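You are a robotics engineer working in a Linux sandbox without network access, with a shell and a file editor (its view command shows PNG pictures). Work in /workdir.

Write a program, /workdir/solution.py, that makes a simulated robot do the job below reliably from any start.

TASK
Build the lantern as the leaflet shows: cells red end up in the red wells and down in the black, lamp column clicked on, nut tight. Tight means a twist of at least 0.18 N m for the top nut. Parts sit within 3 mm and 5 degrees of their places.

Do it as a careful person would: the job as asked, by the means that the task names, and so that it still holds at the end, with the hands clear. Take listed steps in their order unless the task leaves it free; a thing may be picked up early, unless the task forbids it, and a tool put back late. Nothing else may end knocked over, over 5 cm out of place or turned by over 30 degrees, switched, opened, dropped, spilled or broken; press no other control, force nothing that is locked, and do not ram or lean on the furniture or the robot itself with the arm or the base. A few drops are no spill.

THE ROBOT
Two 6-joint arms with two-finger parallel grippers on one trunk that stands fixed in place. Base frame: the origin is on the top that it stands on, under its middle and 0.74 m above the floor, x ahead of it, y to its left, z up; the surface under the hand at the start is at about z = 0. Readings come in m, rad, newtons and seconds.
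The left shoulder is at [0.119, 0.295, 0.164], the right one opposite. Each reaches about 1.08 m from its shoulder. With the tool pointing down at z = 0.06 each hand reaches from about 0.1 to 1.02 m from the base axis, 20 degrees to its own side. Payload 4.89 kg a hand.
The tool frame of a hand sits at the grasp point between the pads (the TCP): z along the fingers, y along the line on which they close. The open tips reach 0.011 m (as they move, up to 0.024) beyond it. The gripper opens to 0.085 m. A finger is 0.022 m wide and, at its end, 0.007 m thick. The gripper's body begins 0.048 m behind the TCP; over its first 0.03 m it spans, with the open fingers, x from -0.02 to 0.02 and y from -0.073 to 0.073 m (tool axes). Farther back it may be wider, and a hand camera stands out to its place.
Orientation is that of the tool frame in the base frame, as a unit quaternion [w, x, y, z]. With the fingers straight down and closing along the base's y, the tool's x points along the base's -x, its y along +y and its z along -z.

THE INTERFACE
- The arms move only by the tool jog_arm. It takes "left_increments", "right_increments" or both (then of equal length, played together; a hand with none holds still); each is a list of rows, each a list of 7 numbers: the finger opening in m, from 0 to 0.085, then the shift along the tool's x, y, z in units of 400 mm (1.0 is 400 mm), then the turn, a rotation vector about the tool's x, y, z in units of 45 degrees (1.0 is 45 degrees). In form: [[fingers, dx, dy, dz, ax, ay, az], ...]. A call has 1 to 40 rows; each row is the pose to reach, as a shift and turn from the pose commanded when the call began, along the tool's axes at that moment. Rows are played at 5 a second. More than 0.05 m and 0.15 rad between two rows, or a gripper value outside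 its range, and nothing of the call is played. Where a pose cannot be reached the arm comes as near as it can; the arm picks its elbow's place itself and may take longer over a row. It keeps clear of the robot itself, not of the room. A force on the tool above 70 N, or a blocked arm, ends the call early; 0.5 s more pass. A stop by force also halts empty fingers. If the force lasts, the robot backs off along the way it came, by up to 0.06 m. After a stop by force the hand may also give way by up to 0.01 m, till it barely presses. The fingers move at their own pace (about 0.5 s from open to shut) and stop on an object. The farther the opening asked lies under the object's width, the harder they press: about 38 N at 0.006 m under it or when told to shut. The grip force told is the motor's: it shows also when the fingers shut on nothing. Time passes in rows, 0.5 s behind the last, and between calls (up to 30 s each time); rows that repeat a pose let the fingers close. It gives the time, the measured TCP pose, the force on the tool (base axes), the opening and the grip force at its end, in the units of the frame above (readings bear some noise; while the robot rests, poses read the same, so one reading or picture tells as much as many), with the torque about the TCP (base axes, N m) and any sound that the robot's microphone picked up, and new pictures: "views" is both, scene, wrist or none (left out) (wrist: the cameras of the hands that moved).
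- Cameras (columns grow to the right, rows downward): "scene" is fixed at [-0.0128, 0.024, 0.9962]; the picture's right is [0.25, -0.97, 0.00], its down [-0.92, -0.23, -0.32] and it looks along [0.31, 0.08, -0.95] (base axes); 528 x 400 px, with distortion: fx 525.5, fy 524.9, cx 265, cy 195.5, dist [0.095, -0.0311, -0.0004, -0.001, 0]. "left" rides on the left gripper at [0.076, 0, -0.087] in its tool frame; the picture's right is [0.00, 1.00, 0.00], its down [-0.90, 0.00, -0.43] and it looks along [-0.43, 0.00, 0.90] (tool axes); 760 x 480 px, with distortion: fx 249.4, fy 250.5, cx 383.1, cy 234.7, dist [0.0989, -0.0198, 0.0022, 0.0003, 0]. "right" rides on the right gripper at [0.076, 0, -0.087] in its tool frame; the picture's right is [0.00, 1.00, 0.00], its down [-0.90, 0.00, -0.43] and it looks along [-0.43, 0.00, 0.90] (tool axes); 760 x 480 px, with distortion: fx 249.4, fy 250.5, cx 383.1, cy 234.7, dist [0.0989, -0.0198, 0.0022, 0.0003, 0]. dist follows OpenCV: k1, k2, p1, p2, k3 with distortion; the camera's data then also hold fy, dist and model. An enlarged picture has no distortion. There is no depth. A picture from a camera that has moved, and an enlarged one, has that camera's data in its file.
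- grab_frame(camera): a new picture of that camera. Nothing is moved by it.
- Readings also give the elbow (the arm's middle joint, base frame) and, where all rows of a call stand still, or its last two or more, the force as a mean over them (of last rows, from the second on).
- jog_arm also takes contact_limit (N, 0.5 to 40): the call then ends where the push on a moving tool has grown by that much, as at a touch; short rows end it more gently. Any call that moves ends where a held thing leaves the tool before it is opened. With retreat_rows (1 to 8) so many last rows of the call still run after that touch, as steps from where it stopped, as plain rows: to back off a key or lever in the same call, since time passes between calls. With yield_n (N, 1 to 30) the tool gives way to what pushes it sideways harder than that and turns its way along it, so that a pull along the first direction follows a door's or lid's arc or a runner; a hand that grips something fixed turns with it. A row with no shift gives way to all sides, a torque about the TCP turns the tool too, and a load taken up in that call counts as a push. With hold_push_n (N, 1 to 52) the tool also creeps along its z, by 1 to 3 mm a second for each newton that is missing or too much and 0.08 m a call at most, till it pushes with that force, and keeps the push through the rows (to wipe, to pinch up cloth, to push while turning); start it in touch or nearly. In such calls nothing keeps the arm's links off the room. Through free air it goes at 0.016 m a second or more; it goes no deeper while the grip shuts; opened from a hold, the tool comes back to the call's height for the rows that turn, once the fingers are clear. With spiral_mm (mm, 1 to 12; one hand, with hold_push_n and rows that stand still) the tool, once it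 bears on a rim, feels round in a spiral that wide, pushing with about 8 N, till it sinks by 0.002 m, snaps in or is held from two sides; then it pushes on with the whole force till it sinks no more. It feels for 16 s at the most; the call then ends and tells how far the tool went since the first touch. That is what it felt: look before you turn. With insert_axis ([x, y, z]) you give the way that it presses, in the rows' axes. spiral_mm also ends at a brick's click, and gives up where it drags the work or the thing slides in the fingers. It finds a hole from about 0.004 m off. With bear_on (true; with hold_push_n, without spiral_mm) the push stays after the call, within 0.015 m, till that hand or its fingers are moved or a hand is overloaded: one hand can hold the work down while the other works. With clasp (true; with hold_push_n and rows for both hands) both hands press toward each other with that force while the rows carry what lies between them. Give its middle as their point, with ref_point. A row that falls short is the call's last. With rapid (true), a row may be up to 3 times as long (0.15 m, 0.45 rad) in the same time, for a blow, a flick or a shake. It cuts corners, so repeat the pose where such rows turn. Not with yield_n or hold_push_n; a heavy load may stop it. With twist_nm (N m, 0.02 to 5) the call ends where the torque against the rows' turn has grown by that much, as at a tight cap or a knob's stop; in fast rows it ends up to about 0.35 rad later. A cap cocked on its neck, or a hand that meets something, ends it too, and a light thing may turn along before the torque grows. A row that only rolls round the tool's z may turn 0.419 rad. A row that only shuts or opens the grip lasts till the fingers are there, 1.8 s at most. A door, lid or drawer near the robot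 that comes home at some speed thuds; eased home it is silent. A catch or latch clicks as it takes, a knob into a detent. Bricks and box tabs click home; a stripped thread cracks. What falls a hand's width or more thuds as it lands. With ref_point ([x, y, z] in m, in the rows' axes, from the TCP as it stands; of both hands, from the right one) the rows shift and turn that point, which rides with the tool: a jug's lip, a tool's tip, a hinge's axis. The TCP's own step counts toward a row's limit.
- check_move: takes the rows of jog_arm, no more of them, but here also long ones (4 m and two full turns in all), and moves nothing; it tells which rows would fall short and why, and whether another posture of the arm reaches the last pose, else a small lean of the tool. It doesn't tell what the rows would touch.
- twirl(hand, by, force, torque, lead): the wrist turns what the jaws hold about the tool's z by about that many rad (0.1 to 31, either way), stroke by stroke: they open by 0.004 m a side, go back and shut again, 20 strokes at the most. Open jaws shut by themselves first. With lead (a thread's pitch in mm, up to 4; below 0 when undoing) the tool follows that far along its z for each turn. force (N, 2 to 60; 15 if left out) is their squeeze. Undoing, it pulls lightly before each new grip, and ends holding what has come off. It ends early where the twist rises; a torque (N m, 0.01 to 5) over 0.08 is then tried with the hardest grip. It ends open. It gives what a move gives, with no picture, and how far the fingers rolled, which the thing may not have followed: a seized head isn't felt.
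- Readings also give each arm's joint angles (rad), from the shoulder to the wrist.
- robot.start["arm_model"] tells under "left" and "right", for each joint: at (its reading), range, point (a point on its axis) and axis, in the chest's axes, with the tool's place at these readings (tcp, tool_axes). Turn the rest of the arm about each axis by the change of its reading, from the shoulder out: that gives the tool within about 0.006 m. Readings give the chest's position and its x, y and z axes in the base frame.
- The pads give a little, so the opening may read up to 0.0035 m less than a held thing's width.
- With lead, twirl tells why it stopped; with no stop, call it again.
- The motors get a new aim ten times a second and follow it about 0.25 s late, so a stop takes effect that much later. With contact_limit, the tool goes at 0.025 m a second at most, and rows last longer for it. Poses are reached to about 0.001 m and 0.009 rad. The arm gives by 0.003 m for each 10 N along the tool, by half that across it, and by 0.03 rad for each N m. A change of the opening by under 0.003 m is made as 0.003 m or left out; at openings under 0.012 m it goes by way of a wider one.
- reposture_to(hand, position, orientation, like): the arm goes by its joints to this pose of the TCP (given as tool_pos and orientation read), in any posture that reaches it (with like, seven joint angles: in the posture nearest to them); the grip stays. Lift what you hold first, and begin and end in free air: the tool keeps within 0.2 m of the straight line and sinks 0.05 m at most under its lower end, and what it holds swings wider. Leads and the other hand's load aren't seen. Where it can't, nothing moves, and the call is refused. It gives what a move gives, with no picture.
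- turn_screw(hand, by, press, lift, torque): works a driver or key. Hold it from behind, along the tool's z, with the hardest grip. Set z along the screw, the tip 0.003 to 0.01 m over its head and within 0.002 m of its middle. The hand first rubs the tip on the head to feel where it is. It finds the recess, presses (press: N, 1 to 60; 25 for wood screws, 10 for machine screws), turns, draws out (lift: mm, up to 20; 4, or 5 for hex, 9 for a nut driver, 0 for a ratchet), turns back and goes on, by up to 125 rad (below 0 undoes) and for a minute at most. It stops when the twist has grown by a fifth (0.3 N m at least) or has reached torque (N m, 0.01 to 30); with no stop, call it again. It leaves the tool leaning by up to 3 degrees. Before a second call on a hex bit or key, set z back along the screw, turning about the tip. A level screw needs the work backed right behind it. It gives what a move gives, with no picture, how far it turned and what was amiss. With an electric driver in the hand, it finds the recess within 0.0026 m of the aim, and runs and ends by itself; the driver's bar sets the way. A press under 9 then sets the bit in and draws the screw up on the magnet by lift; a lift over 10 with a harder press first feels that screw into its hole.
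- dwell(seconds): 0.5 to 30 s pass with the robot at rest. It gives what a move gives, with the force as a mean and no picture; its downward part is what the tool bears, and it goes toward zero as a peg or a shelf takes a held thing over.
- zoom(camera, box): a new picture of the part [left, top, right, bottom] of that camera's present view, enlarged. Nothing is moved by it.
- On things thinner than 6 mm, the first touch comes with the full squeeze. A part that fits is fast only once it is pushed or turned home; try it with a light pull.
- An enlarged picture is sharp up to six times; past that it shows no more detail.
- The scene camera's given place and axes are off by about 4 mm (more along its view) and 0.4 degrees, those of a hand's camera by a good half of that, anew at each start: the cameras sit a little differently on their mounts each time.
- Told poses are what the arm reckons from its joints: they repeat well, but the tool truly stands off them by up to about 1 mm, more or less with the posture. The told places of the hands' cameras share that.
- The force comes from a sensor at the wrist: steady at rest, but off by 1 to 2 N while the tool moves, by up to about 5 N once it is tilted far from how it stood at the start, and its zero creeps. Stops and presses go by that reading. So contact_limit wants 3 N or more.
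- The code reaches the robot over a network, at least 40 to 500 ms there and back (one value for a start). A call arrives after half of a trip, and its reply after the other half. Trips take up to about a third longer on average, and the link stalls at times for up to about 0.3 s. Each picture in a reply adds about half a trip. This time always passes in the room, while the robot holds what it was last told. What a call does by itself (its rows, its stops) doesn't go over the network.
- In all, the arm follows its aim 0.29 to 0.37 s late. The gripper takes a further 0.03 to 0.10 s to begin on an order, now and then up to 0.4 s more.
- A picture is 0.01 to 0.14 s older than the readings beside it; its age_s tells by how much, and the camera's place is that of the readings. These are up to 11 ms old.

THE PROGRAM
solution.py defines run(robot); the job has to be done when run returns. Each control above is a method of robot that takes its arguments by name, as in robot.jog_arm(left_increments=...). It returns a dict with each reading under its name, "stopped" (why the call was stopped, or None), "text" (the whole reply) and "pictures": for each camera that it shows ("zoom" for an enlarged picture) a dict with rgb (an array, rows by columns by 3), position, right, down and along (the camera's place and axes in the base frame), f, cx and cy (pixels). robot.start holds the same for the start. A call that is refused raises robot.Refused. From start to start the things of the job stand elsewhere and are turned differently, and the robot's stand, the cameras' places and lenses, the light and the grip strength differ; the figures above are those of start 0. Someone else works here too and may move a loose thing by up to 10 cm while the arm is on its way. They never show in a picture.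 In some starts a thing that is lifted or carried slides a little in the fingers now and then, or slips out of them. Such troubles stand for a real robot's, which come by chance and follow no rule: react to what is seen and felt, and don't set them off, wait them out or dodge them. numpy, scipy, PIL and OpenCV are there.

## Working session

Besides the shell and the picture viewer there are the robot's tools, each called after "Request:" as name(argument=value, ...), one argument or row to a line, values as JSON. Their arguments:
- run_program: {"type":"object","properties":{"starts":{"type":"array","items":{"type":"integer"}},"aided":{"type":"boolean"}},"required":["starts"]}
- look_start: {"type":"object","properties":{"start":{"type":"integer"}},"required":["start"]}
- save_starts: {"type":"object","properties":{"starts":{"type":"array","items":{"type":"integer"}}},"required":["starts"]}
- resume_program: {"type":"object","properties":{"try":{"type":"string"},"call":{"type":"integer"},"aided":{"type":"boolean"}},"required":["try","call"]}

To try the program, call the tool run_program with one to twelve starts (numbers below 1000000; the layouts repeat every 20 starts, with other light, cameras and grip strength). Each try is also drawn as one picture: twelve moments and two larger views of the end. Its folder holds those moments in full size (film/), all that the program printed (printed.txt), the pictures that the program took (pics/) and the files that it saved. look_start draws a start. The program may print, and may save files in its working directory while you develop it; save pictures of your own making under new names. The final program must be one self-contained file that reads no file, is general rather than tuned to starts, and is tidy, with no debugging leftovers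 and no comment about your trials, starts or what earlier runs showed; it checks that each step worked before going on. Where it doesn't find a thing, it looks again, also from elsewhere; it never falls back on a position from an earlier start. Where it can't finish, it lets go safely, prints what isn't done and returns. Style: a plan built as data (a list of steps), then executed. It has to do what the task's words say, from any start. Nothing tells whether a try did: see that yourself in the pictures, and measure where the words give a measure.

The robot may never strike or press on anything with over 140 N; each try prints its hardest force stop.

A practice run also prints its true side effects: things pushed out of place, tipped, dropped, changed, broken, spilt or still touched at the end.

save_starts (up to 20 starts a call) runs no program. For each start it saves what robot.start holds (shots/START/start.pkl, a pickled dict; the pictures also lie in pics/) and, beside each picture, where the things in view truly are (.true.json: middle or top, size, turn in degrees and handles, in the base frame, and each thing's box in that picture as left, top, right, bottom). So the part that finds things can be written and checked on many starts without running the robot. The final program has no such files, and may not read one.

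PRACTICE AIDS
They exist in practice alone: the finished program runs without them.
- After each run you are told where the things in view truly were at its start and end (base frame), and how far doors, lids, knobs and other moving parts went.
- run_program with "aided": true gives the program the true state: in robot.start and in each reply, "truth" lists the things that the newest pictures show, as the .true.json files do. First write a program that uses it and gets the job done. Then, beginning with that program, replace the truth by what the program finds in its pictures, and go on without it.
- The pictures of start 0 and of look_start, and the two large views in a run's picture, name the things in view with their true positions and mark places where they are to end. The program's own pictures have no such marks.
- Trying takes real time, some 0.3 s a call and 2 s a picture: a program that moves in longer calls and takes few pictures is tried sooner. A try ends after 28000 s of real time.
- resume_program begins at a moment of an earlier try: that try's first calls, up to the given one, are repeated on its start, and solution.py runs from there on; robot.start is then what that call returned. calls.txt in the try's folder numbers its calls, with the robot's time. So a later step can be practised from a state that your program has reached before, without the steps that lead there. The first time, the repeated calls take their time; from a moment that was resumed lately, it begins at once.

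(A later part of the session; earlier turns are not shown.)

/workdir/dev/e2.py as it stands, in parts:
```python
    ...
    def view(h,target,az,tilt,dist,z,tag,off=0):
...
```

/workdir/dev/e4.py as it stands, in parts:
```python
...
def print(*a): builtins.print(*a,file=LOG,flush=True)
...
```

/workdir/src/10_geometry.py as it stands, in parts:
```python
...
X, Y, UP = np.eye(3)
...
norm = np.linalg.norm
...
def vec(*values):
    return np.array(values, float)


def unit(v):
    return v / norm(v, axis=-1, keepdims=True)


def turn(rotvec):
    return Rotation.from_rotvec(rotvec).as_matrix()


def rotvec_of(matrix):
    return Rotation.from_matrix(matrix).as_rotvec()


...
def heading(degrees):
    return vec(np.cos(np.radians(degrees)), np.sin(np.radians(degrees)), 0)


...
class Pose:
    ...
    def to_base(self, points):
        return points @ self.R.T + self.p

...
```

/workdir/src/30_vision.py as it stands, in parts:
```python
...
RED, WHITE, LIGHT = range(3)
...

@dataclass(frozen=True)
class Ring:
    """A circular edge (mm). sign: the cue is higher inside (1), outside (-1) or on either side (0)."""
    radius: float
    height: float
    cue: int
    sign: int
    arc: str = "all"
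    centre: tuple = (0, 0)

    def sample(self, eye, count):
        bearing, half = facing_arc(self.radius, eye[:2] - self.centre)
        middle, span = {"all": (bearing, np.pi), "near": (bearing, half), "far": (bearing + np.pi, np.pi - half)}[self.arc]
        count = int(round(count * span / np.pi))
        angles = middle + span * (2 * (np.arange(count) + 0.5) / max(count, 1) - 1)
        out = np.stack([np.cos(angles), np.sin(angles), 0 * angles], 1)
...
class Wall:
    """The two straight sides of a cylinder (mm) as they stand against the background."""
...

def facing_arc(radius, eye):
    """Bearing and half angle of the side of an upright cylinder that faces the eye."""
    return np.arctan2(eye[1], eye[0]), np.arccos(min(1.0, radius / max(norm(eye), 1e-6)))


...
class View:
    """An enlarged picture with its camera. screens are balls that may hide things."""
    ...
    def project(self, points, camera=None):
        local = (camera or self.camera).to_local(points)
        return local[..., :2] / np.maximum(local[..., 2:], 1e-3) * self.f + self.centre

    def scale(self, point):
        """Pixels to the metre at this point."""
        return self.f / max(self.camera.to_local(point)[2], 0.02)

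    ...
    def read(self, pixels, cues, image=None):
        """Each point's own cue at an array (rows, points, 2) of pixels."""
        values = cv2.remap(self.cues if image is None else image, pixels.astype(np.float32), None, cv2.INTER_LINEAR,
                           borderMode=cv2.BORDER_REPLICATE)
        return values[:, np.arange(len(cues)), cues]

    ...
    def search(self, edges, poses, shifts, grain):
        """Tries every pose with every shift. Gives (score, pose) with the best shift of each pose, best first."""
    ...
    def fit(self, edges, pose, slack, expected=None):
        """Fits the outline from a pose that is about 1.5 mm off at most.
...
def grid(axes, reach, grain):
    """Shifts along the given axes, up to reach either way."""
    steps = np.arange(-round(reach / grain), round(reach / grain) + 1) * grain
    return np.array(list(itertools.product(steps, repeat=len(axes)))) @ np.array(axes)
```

Request:
run_program(
  starts=[0,2,9,14,18],
  aided=true,
)

```text
start 0: the program ran to its end; ended at 60 s after 34 calls; force stops 0; side effects: none; picture: runs/008_start0/film.png
truly, at the start (base frame, m): lantern base middle [0.258, 0.071, 0.091], turned -7.0 degrees; lantern cell middle [0.21, 0.335, 0.031], turned 180.0 degrees; lantern cell middle [0.21, 0.275, 0.031], turned 180.0 degrees; lantern cell middle [0.27, 0.335, 0.031], turned 180.0 degrees; lantern cell middle [0.27, 0.275, 0.031], turned 180.0 degrees; cell cover middle [0.237, -0.092, 0.032], turned 180.0 degrees; reflector cone middle [0.24, 0.22, 0.014], turned 180.0 degrees; lantern globe middle [0.235, -0.215, 0.044], turned 180.0 degrees; lantern hood middle [0.361, -0.13, 0.022], turned 180.0 degrees; lamp column middle [0.33, 0.335, 0.026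], turned 180.0 degrees; top nut middle [0.33, 0.235, 0.014], turned 180.0 degrees; blue shorts middle [0.371, 0.591, 0.034], its own corners (two of the hem, then the upper outer ends) [[0.382, 0.637, 0.001], [0.252, 0.628, 0.001], [0.253, 0.523, 0.005], [0.401, 0.498, 0.002]], the middle of its top edge [0.295, 0.571, 0.001], 18% lying open; lantern leaflet middle [0.579, 0.132, 0.133], turned -82.0 degrees; cell tray middle [0.27, 0.28, 0.007], turned -90.0 degrees; globe tray middle [0.295, -0.15, 0.007], turned -90.0 degrees
truly, at the end (base frame, m): lantern base middle [0.258, 0.071, 0.091], turned -7.0 degrees; lantern cell middle [0.21, 0.335, 0.031], turned 180.0 degrees; lantern cell middle [0.21, 0.275, 0.031], turned 180.0 degrees; lantern cell middle [0.27, 0.335, 0.031], turned 180.0 degrees; lantern cell middle [0.27, 0.275, 0.031], turned 180.0 degrees; cell cover middle [0.237, -0.092, 0.032], turned 180.0 degrees; reflector cone middle [0.24, 0.22, 0.014], turned 180.0 degrees; lantern globe middle [0.235, -0.215, 0.044], turned 180.0 degrees; lantern hood middle [0.361, -0.13, 0.022], turned 180.0 degrees; lamp column middle [0.33, 0.335, 0.026], turned 180.0 degrees; top nut middle [0.33, 0.235, 0.014], turned 180.0 degrees

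start 2: the program ran to its end; ended at 60 s after 34 calls; force stops 0; side effects: none; picture: runs/008_start2/film.png
truly, at the start (base frame, m): lantern base middle [0.263, -0.005, 0.091], turned -160.0 degrees; lantern cell middle [0.16, 0.235, 0.031], turned 180.0 degrees; lantern cell middle [0.16, 0.175, 0.031], turned 180.0 degrees; lantern cell middle [0.22, 0.235, 0.031], turned 180.0 degrees; lantern cell middle [0.22, 0.175, 0.031], turned 180.0 degrees; cell cover middle [0.187, -0.192, 0.032], turned -180.0 degrees; reflector cone middle [0.19, 0.12, 0.014], turned 180.0 degrees; lantern globe middle [0.186, -0.315, 0.044], turned -180.0 degrees; lantern hood middle [0.311, -0.229, 0.022], turned -180.0 degrees; lamp column middle [0.28, 0.235, 0.026], turned 180.0 degrees; top nut middle [0.28, 0.135, 0.014], turned 180.0 degrees; lantern leaflet middle [0.514, -0.01, 0.133], turned -85.0 degrees; blue shorts middle [0.321, 0.491, 0.034], its own corners (two of the hem, then the upper outer ends) [[0.331, 0.537, 0.001], [0.202, 0.528, 0.001], [0.203, 0.423, 0.005], [0.351, 0.398, 0.002]], the middle of its top edge [0.245, 0.471, 0.001], 18% lying open
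truly, at the end (base frame, m): lantern base middle [0.263, -0.005, 0.091], turned -160.0 degrees; lantern cell middle [0.16, 0.235, 0.031], turned 180.0 degrees; lantern cell middle [0.16, 0.175, 0.031], turned 180.0 degrees; lantern cell middle [0.22, 0.235, 0.031], turned 180.0 degrees; lantern cell middle [0.22, 0.175, 0.031], turned 180.0 degrees; cell cover middle [0.187, -0.192, 0.032], turned -180.0 degrees; reflector cone middle [0.19, 0.12, 0.014], turned 180.0 degrees; lantern globe middle [0.186, -0.315, 0.044], turned -180.0 degrees; lantern hood middle [0.311, -0.229, 0.022], turned -180.0 degrees; lamp column middle [0.28, 0.235, 0.026], turned 180.0 degrees; top nut middle [0.28, 0.135, 0.014], turned 180.0 degrees

start 9: the program ran to its end; ended at 67 s after 34 calls; force stops 0; side effects: none; picture: runs/008_start9/film.png
truly, at the start (base frame, m): lantern base middle [0.185, -0.069, 0.091], turned -104.0 degrees; lantern cell middle [0.21, 0.185, 0.031], turned 180.0 degrees; lantern cell middle [0.21, 0.125, 0.031], turned 180.0 degrees; lantern cell middle [0.27, 0.185, 0.031], turned 180.0 degrees; lantern cell middle [0.27, 0.125, 0.031], turned 180.0 degrees; cell cover middle [0.237, -0.242, 0.032], turned 180.0 degrees; reflector cone middle [0.24, 0.07, 0.014], turned 180.0 degrees; lantern globe middle [0.235, -0.365, 0.044], turned 180.0 degrees; lantern hood middle [0.361, -0.28, 0.022], turned 180.0 degrees; lamp column middle [0.33, 0.185, 0.026], turned 180.0 degrees; top nut middle [0.33, 0.085, 0.014], turned 180.0 degrees; lantern leaflet middle [0.575, -0.038, 0.133], turned -95.0 degrees; cell tray middle [0.27, 0.13, 0.007], turned -90.0 degrees; globe tray middle [0.295, -0.3, 0.007], turned -90.0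 degrees; blue shorts middle [0.371, 0.441, 0.034], its own corners (two of the hem, then the upper outer ends) [[0.381, 0.487, 0.001], [0.252, 0.478, 0.001], [0.253, 0.373, 0.005], [0.401, 0.348, 0.002]], the middle of its top edge [0.295, 0.421, 0.001], 18% lying open
truly, at the end (base frame, m): lantern base middle [0.185, -0.069, 0.091], turned -104.0 degrees; lantern cell middle [0.21, 0.185, 0.031], turned 180.0 degrees; lantern cell middle [0.21, 0.125, 0.031], turned 180.0 degrees; lantern cell middle [0.27, 0.185, 0.031], turned 180.0 degrees; lantern cell middle [0.27, 0.125, 0.031], turned 180.0 degrees; cell cover middle [0.237, -0.242, 0.032], turned 180.0 degrees; reflector cone middle [0.24, 0.07, 0.014], turned 180.0 degrees; lantern globe middle [0.235, -0.365, 0.044], turned 180.0 degrees; lantern hood middle [0.361, -0.28, 0.022], turned 180.0 degrees; lamp column middle [0.33, 0.185, 0.026], turned 180.0 degrees; top nut middle [0.33, 0.085, 0.014], turned 180.0 degrees

start 14: the program ran to its end; ended at 58 s after 32 calls; force stops 0; side effects: none; picture: runs/008_start14/film.png
truly, at the start (base frame, m): lantern base middle [0.317, 0.127, 0.091], turned -168.0 degrees; lantern cell middle [0.26, 0.385, 0.031], turned 180.0 degrees; lantern cell middle [0.26, 0.325, 0.031], turned 180.0 degrees; lantern cell middle [0.32, 0.385, 0.031], turned 180.0 degrees; lantern cell middle [0.32, 0.325, 0.031], turned 180.0 degrees; cell cover middle [0.278, -0.04, 0.032], turned -179.0 degrees; reflector cone middle [0.29, 0.27, 0.014], turned 180.0 degrees; lantern globe middle [0.278, -0.164, 0.044], turned -179.0 degrees; lantern hood middle [0.403, -0.077, 0.022], turned -179.0 degrees; lamp column middle [0.38, 0.385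, 0.026], turned 180.0 degrees; top nut middle [0.38, 0.285, 0.014], turned 180.0 degrees; lantern leaflet middle [0.621, 0.089, 0.133], turned -87.0 degrees; globe tray middle [0.337, -0.098, 0.007], turned -89.0 degrees; blue shorts middle [0.421, 0.641, 0.034], its own corners (two of the hem, then the upper outer ends) [[0.432, 0.687, 0.001], [0.302, 0.678, 0.001], [0.303, 0.573, 0.005], [0.451, 0.548, 0.002]], the middle of its top edge [0.345, 0.621, 0.001], 18% lying open; cell tray middle [0.32, 0.33, 0.007], turned -90.0 degrees
truly, at the end (base frame, m): lantern base middle [0.317, 0.127, 0.091], turned -168.0 degrees; lantern cell middle [0.26, 0.385, 0.031], turned 180.0 degrees; lantern cell middle [0.26, 0.325, 0.031], turned 180.0 degrees; lantern cell middle [0.32, 0.385, 0.031], turned 180.0 degrees; lantern cell middle [0.32, 0.325, 0.031], turned 180.0 degrees; cell cover middle [0.278, -0.04, 0.032], turned -179.0 degrees; reflector cone middle [0.29, 0.27, 0.014], turned 180.0 degrees; lantern globe middle [0.278, -0.164, 0.044], turned -179.0 degrees; lantern hood middle [0.403, -0.077, 0.022], turned -179.0 degrees; lamp column middle [0.38, 0.385, 0.026], turned 180.0 degrees; top nut middle [0.38, 0.285, 0.014], turned 180.0 degrees

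start 18: the program ran to its end; ended at 64 s after 34 calls; force stops 0; side effects: none; picture: runs/008_start18/film.png
truly, at the start (base frame, m): lantern base middle [0.292, -0.028, 0.091], turned 177.0 degrees; lantern cell middle [0.21, 0.235, 0.031], turned 180.0 degrees; lantern cell middle [0.21, 0.175, 0.031], turned 180.0 degrees; lantern cell middle [0.27, 0.235, 0.031], turned 180.0 degrees; lantern cell middle [0.27, 0.175, 0.031], turned 180.0 degrees; cell cover middle [0.237, -0.192, 0.032], turned 180.0 degrees; reflector cone middle [0.24, 0.12, 0.014], turned 180.0 degrees; lantern globe middle [0.235, -0.315, 0.044], turned 180.0 degrees; lantern hood middle [0.361, -0.23, 0.022], turned 180.0 degrees; lamp column middle [0.33, 0.235, 0.026], turned 180.0 degrees; top nut middle [0.33, 0.135, 0.014], turned 180.0 degrees; lantern leaflet middle [0.556, -0.112, 0.133], turned -96.0 degrees; blue shorts middle [0.371, 0.491, 0.034], its own corners (two of the hem, then the upper outer ends) [[0.381, 0.537, 0.001], [0.252, 0.528, 0.001], [0.253, 0.423, 0.005], [0.401, 0.398, 0.002]], the middle of its top edge [0.295, 0.471, 0.001], 18% lying open; cell tray middle [0.27, 0.18, 0.007], turned -90.0 degrees; globe tray middle [0.295, -0.25, 0.007], turned -90.0 degrees
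truly, at the end (base frame, m): lantern base middle [0.292, -0.028, 0.091], turned 177.0 degrees; lantern cell middle [0.21, 0.235, 0.031], turned 180.0 degrees; lantern cell middle [0.21, 0.175, 0.031], turned 180.0 degrees; lantern cell middle [0.27, 0.235, 0.031], turned 180.0 degrees; lantern cell middle [0.27, 0.175, 0.031], turned 180.0 degrees; cell cover middle [0.237, -0.192, 0.032], turned 180.0 degrees; reflector cone middle [0.24, 0.12, 0.014], turned 180.0 degrees; lantern globe middle [0.235, -0.315, 0.044], turned 180.0 degrees; lantern hood middle [0.361, -0.23, 0.022], turned 180.0 degrees; lamp column middle [0.33, 0.235, 0.026], turned 180.0 degrees; top nut middle [0.33, 0.135, 0.014], turned 180.0 degrees
```

```bash
cd /workdir; grep -h 'arm' runs/008*/log.txt; python3 - <<'E'
import pickle,numpy as np,glob,cv2
from PIL import Image
rows=[]
for f in sorted(glob.glob('runs/008*/D.pkl'))[:4]:
    D,T=pickle.load(open(f,'rb'))
    rows.append(np.hstack([cv2.resize(d['pic']['rgb'],(506,320),interpolation=cv2.INTER_AREA) for d in (D[0],D[2],D[1])]))
Image.fromarray(np.vstack(rows)).save('m.png')
E
```

```text
right 0 the right arm has no room where it should go
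```

View /workdir/m.png

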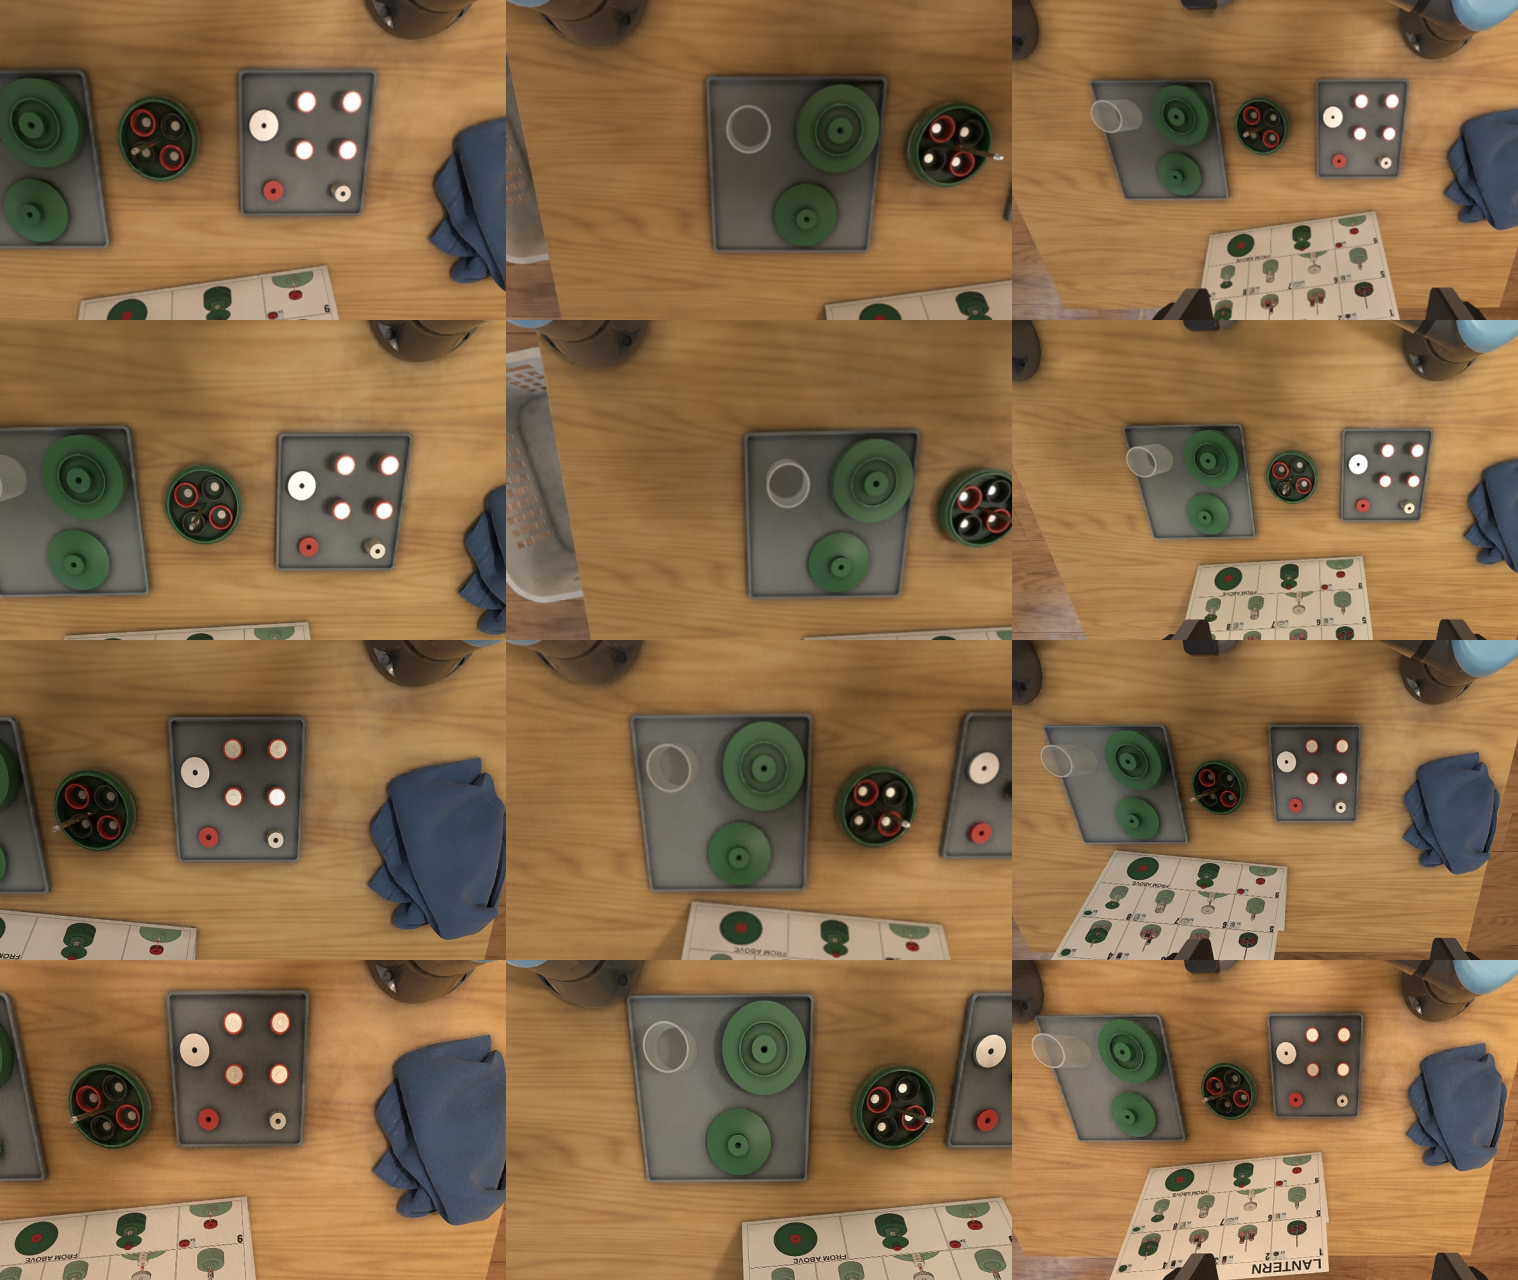

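```bash
cd /workdir; python3 - <<'E'
s=open('src/30_vision.py').read()
s=s.replace('''def facing_arc(''','''@dataclass(frozen=True)
class Border:
    """A straight edge (mm) of a flat face; out points away from the face."""
    start: tuple
    end: tuple
    out: tuple
    cue: int
    sign: int

    def sample(self, eye, count):
        points = np.linspace(self.start, self.end, count)
        return points, 0 * points + self.out, 0 * points + unit(points[-1] - points[0])


def facing_arc(''')
open('src/30_vision.py','w').write(s)
E
cat > src/35_parts.py <<'E'
# ---------------------------------------------------------------- the parts (shapes in mm, places in m)

TRAY_FLOOR = 0.006
ROD_TOP = 0.181
WELL_CIRCLE, WELL_TOP = 29.1, 36.0
PAD_INSET = 0.006


@dataclass(frozen=True)
class Part:
    """A round part, with its origin in the middle of its foot and z along its axis."""
    name: str
    tiers: tuple            # cylinders (radius, low, high) that cover it
    edges: tuple
    width: float = 0.0      # where it is gripped: how wide,
    grip: float = 0.0       # how high above its foot,
    lean: float = 0.0       # and how far the hand leans to keep clear of the rod (degrees)
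    seat: float = 0.0       # height of its foot in the finished lantern
    mouth: float = 0.0      # height of its bore's lower end above its foot

    @property
    def radius(self):
        return max(tier[0] for tier in self.tiers) / 1000

    @property
    def height(self):
        return max(tier[2] for tier in self.tiers) / 1000

    def balls(self, pose):
        balls = []
        for radius, low, high in np.array(self.tiers) / 1000:
            size = min(radius, (high - low) / 2, 0.012)
            count = int(np.ceil(2 * np.pi * (radius - size) / size / 1.2)) or 1
            for z in np.linspace(low + size, high - size, int(np.ceil((high - low) / size)) - 1):
                balls += [(*pose.to_base((radius - size) * heading(360 * k / count) + z * UP), size) for k in range(count)]
        return np.array(balls)

    def posts(self, pose):
        """Upright cylinders (x, y, radius, height) that cover it."""
        if pose.R[2, 2] > 0.98:
            return [(*pose.p[:2], radius / 1000, pose.p[2] + high / 1000) for radius, _, high in self.tiers]
        return [(x, y, size, z + size) for x, y, z, size in self.balls(pose)]


def silhouette(radius, low, high, cue, sign):
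    return Ring(radius, high, cue, sign, "far"), Wall(radius, low + 1, high - 1, cue, sign), Ring(radius, low, cue, sign, "near")


RED_RIMS = tuple(Ring(17.1, WELL_TOP, RED, 1, centre=(s * WELL_CIRCLE, 0)) for s in (1, -1))
BASE_ROUND = silhouette(56, 2, 34, RED, -1) + (Ring(49.5, 41, LIGHT, -1), Ring(49.5, 41, RED, 1))
BASE = Part("base", ((56, 0, 41), (3, 0, 181)), BASE_ROUND + RED_RIMS)
CELL = Part("cell", ((13, 0, 50),),
            silhouette(13, 31, 48, RED, 1) + (Ring(10.5, 48.5, RED, -1), Ring(10.5, 48.5, WHITE, 1), Wall(13, 2, 29, LIGHT, -1)),
            width=0.026, grip=0.0425, lean=25, seat=0.006)
COVER = Part("cover", ((56, 0, 34), (33, 34, 40), (16, 34, 52)),
             silhouette(56, 0, 34, RED, -1) + (Ring(56, 34, LIGHT, 1, "near"), Ring(33, 40, LIGHT, 1, "near"), Ring(31, 40, LIGHT, -1, "far"),
                                               Ring(16, 52, LIGHT, 1, "near"), Ring(4.7, 52, LIGHT, -1)),
             width=0.032, grip=0.0475, lean=35, seat=0.034, mouth=0.031)
COLUMN = Part("lamp column", ((11, 0, 40),), (Ring(10.5, 40, WHITE, 1), Ring(3.7, 40, WHITE, -1)),
              width=0.021, grip=0.033, lean=30, seat=0.086)
REFLECTOR = Part("reflector", ((20, 0, 16),), (Ring(20, 16, WHITE, 1), Ring(3.7, 16, WHITE, -1)),
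                 width=0.040, grip=0.0145, seat=0.126)
GLOBE = Part("globe", ((29, 0, 75),), (Ring(28.8, 75, WHITE, 1), Ring(26.1, 75, WHITE, -1)),
             width=0.0575, grip=0.063, seat=0.068)
HOOD = Part("hood", ((48, 0, 16), (15, 14, 31)),
            silhouette(48, 6, 8, RED, -1) + (Ring(15, 31, LIGHT, 1, "near"), Ring(4.7, 31, LIGHT, -1)),
            width=0.030, grip=0.025, seat=0.137, mouth=0.006)
NUT = Part("nut", ((15, 0, 15),), silhouette(14.6, 0, 15, RED, 1) + (Ring(14.6, 15, RED, 1, "near"), Ring(4.2, 15, RED, -1)),
           width=0.0295, grip=0.010, seat=0.168)

LEAFLET_SIZE = vec(0.193, 0.420, 0.265)
LEAFLET_SLOPE = 0.51
LEAFLET_EDGES = (Border((0, -205, 2), (0, 205, 2), (-1, 0, 0), WHITE, 1),
                 *(Border((5, s * 210, 10), (180 * LEAFLET_SLOPE, s * 210, 180), (0, s, 0), WHITE, 1) for s in (1, -1)))


def upright(x, y, z, yaw=0.0):
    return Pose(vec(x, y, z), turn(UP * yaw))


def scan(view, edges, floor, most, attitudes=(np.eye(3),)):
    """The likeliest poses of a thing anywhere in a picture, as (score, pose); floor is the height of its origin."""
    grain = max(0.0015, 1.5 / view.scale(view.camera.p * [1, 1, 0]))
    tile = grid([X, Y], 13 * grain, grain)
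    middles = grid([X, Y], 0.8, 27 * grain) + vec(0.35, 0, floor)
    middles = middles[(middles[:, 0] > -0.1) & (middles[:, 0] < 0.8)]
    pixels = view.project(middles + 0.02 * UP)
    middles = middles[((pixels > -30) & (pixels < view.size + 30)).all(1)]
    best = []
    for score, pose in view.search(edges, [Pose(p, R) for p in middles for R in attitudes], tile, grain):
        if len(best) < most and all(norm(pose.p - other.p) > 0.015 for _, other in best):
            best.append((score, pose))
    return best


E
cat > dev/t3.py <<'E'
import glob,pickle,time
for f in sorted(glob.glob('src/[1-4]*.py')): exec(open(f).read())
np.set_printoptions(precision=1,suppress=True,linewidth=200)
NAMES={'base':'lantern base','cell':'lantern cell','cover':'cell cover','lamp column':'lamp column','reflector':'reflector cone','globe':'lantern globe','hood':'lantern hood','nut':'top nut'}
for f in sorted(glob.glob('runs/008*/D.pkl')):
    D,T=pickle.load(open(f,'rb'));print(f)
    for d in D:
        v=View(d['pic'],np.zeros(6),d['screens'])
        if d['tag']=='wide':
            t=time.time();out=[]
            for sl in [0.51]:
                c=v.search(LEAFLET_EDGES,[upright(0.52,y,0,np.radians(a)) for a in range(-30,31,2) for y in (-0.2,0,0.2)],np.array([[x,y,0] for x in np.arange(-0.2,0.2,0.006) for y in np.arange(-0.1,0.1,0.008)]),0.008)[0]
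            tr=[t for t in T if 'leaflet' in t['name']]
            print(' leaflet',round(c[0],2),(c[1].to_base(X*0.0965))*1000,np.degrees(rotvec_of(c[1].R)[2]).round(),[(t['centre'],t['yaw']+90) for t in tr],round(time.time()-t,1))
        if d['tag']!='survey': continue
        t=time.time();o=''
        for P in [BASE,CELL,COLUMN,REFLECTOR,NUT] if d['hand']=='left' else [BASE,COVER,GLOBE,HOOD]:
            E=BASE_ROUND if P is BASE else P.edges
            o+=' | '+P.name
            for sc,pose in scan(v,E,0 if P is BASE else 0.006,6 if P is CELL else 3):
                s=v.fit(E,pose,vec(.005,.005,.002,.002,.002,.01))
                e=min(norm(s.pose.p[:2]-t['centre'][:2]) for t in T if t['name']==NAMES[P.name])
                o+=f" {'*' if e<0.01 else ''}{sc:.2f}/{s.share:.2f}"
        print(o,round(time.time()-t,1))
E
python3 dev/t3.py
```

```text
runs/008_start0/D.pkl
 | base *0.65/0.77 0.20/0.16 0.19/0.08 | cell *0.82/0.95 *0.80/0.78 *0.80/0.95 *0.77/0.84 0.34/0.20 0.31/0.36 | lamp column *0.91/0.97 0.48/0.27 0.47/0.30 | reflector *0.93/1.00 0.53/0.35 0.50/0.53 | nut *0.86/0.62 0.48/0.49 0.48/0.60 3.1
 leaflet 0.79 [571.6 129.4   0. ] 8.0 [] 0.6
 | base *0.56/0.75 0.19/0.29 0.17/0.26 | cover *0.63/0.79 0.30/0.24 0.29/0.21 | globe *0.78/1.00 0.24/0.44 0.21/0.26 | hood *0.71/0.92 0.41/0.28 0.38/0.35 2.6
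 leaflet 0.84 [583.6 129.4   0. ] 8.0 [] 0.7
runs/008_start14/D.pkl
 | base *0.70/0.81 0.22/0.18 0.15/0.12 | cell *0.82/0.95 *0.80/0.86 *0.79/0.94 *0.77/0.80 0.35/0.38 0.35/0.43 | lamp column *0.91/0.99 0.64/0.56 0.54/0.40 | reflector *0.95/1.00 0.60/0.53 0.51/0.30 | nut *0.85/0.57 0.49/0.48 0.48/0.41 3.0
 leaflet 0.78 [614.3  90.7   0. ] 4.0 [] 0.7
 | base *0.54/0.79 0.25/0.28 0.21/0.28 | cover *0.69/0.91 0.28/0.18 0.28/0.21 | globe *0.76/0.99 0.27/0.22 0.24/0.27 | hood *0.75/0.93 0.45/0.31 0.39/0.33 2.6
 leaflet 0.87 [626.3  90.7   0. ] 4.0 [] 0.6
runs/008_start18/D.pkl
 | base *0.63/0.82 0.17/0.07 0.16/0.17 | cell *0.82/0.99 *0.81/0.97 *0.80/0.97 *0.80/0.99 0.34/0.48 0.29/0.39 | lamp column *0.91/0.98 0.60/0.65 0.57/0.58 | reflector *0.92/1.00 0.45/0.44 0.41/0.20 | nut *0.86/0.58 0.50/0.38 0.49/0.39 2.9
 leaflet 0.82 [ 560.  -110.1    0. ] -6.0 [] 0.6
 | base *0.56/0.71 0.20/0.22 0.14/0.15 | cover *0.70/0.73 0.35/0.15 0.33/0.38 | globe *0.74/1.00 0.21/0.20 0.20/0.42 | hood *0.73/0.91 0.47/0.18 0.47/0.28 2.5
 leaflet 0.86 [ 554.  -110.1    0. ] -6.0 [] 0.6
runs/008_start2/D.pkl
 | base *0.65/0.82 0.15/0.14 0.14/0.09 | cell *0.82/0.99 *0.82/0.98 *0.81/0.98 *0.80/0.99 0.31/0.26 0.25/0.25 | lamp column *0.89/0.94 0.59/0.62 0.56/0.71 | reflector *0.92/1.00 0.55/0.41 0.50/0.40 | nut *0.86/0.74 0.64/0.48 0.55/0.40 3.0
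 leaflet 0.86 [512.   -9.9   0. ] 6.0 [] 0.6
 | base *0.61/0.78 0.23/0.33 0.17/0.17 | cover *0.76/0.89 0.39/0.18 0.31/0.32 | globe *0.78/1.00 0.32/0.32 0.28/0.28 | hood *0.77/1.00 0.45/0.49 0.45/0.46 2.6
 leaflet 0.87 [518.   -9.9   0. ] 6.0 [] 0.6
runs/008_start9/D.pkl
 | base *0.68/0.89 0.15/0.09 0.15/0.15 | cell *0.85/1.00 *0.84/0.98 *0.84/0.92 *0.83/0.98 0.27/0.41 0.25/0.20 | lamp column *0.92/0.99 0.52/0.67 0.49/0.51 | reflector *0.93/1.00 0.45/0.44 0.43/0.28 | nut *0.87/0.60 0.55/0.55 0.49/0.28 2.9
 leaflet 0.85 [584.3 -42.7   0. ] -4.0 [] 0.6
 | base *0.64/0.83 0.23/0.30 0.18/0.18 | cover *0.69/0.86 0.32/0.16 0.28/0.24 | globe *0.78/1.00 0.24/0.46 0.24/0.31 | hood *0.75/0.98 0.46/0.40 0.45/0.30 2.4
 leaflet 0.86 [572.3 -42.7   0. ] -4.0 [] 0.5
```

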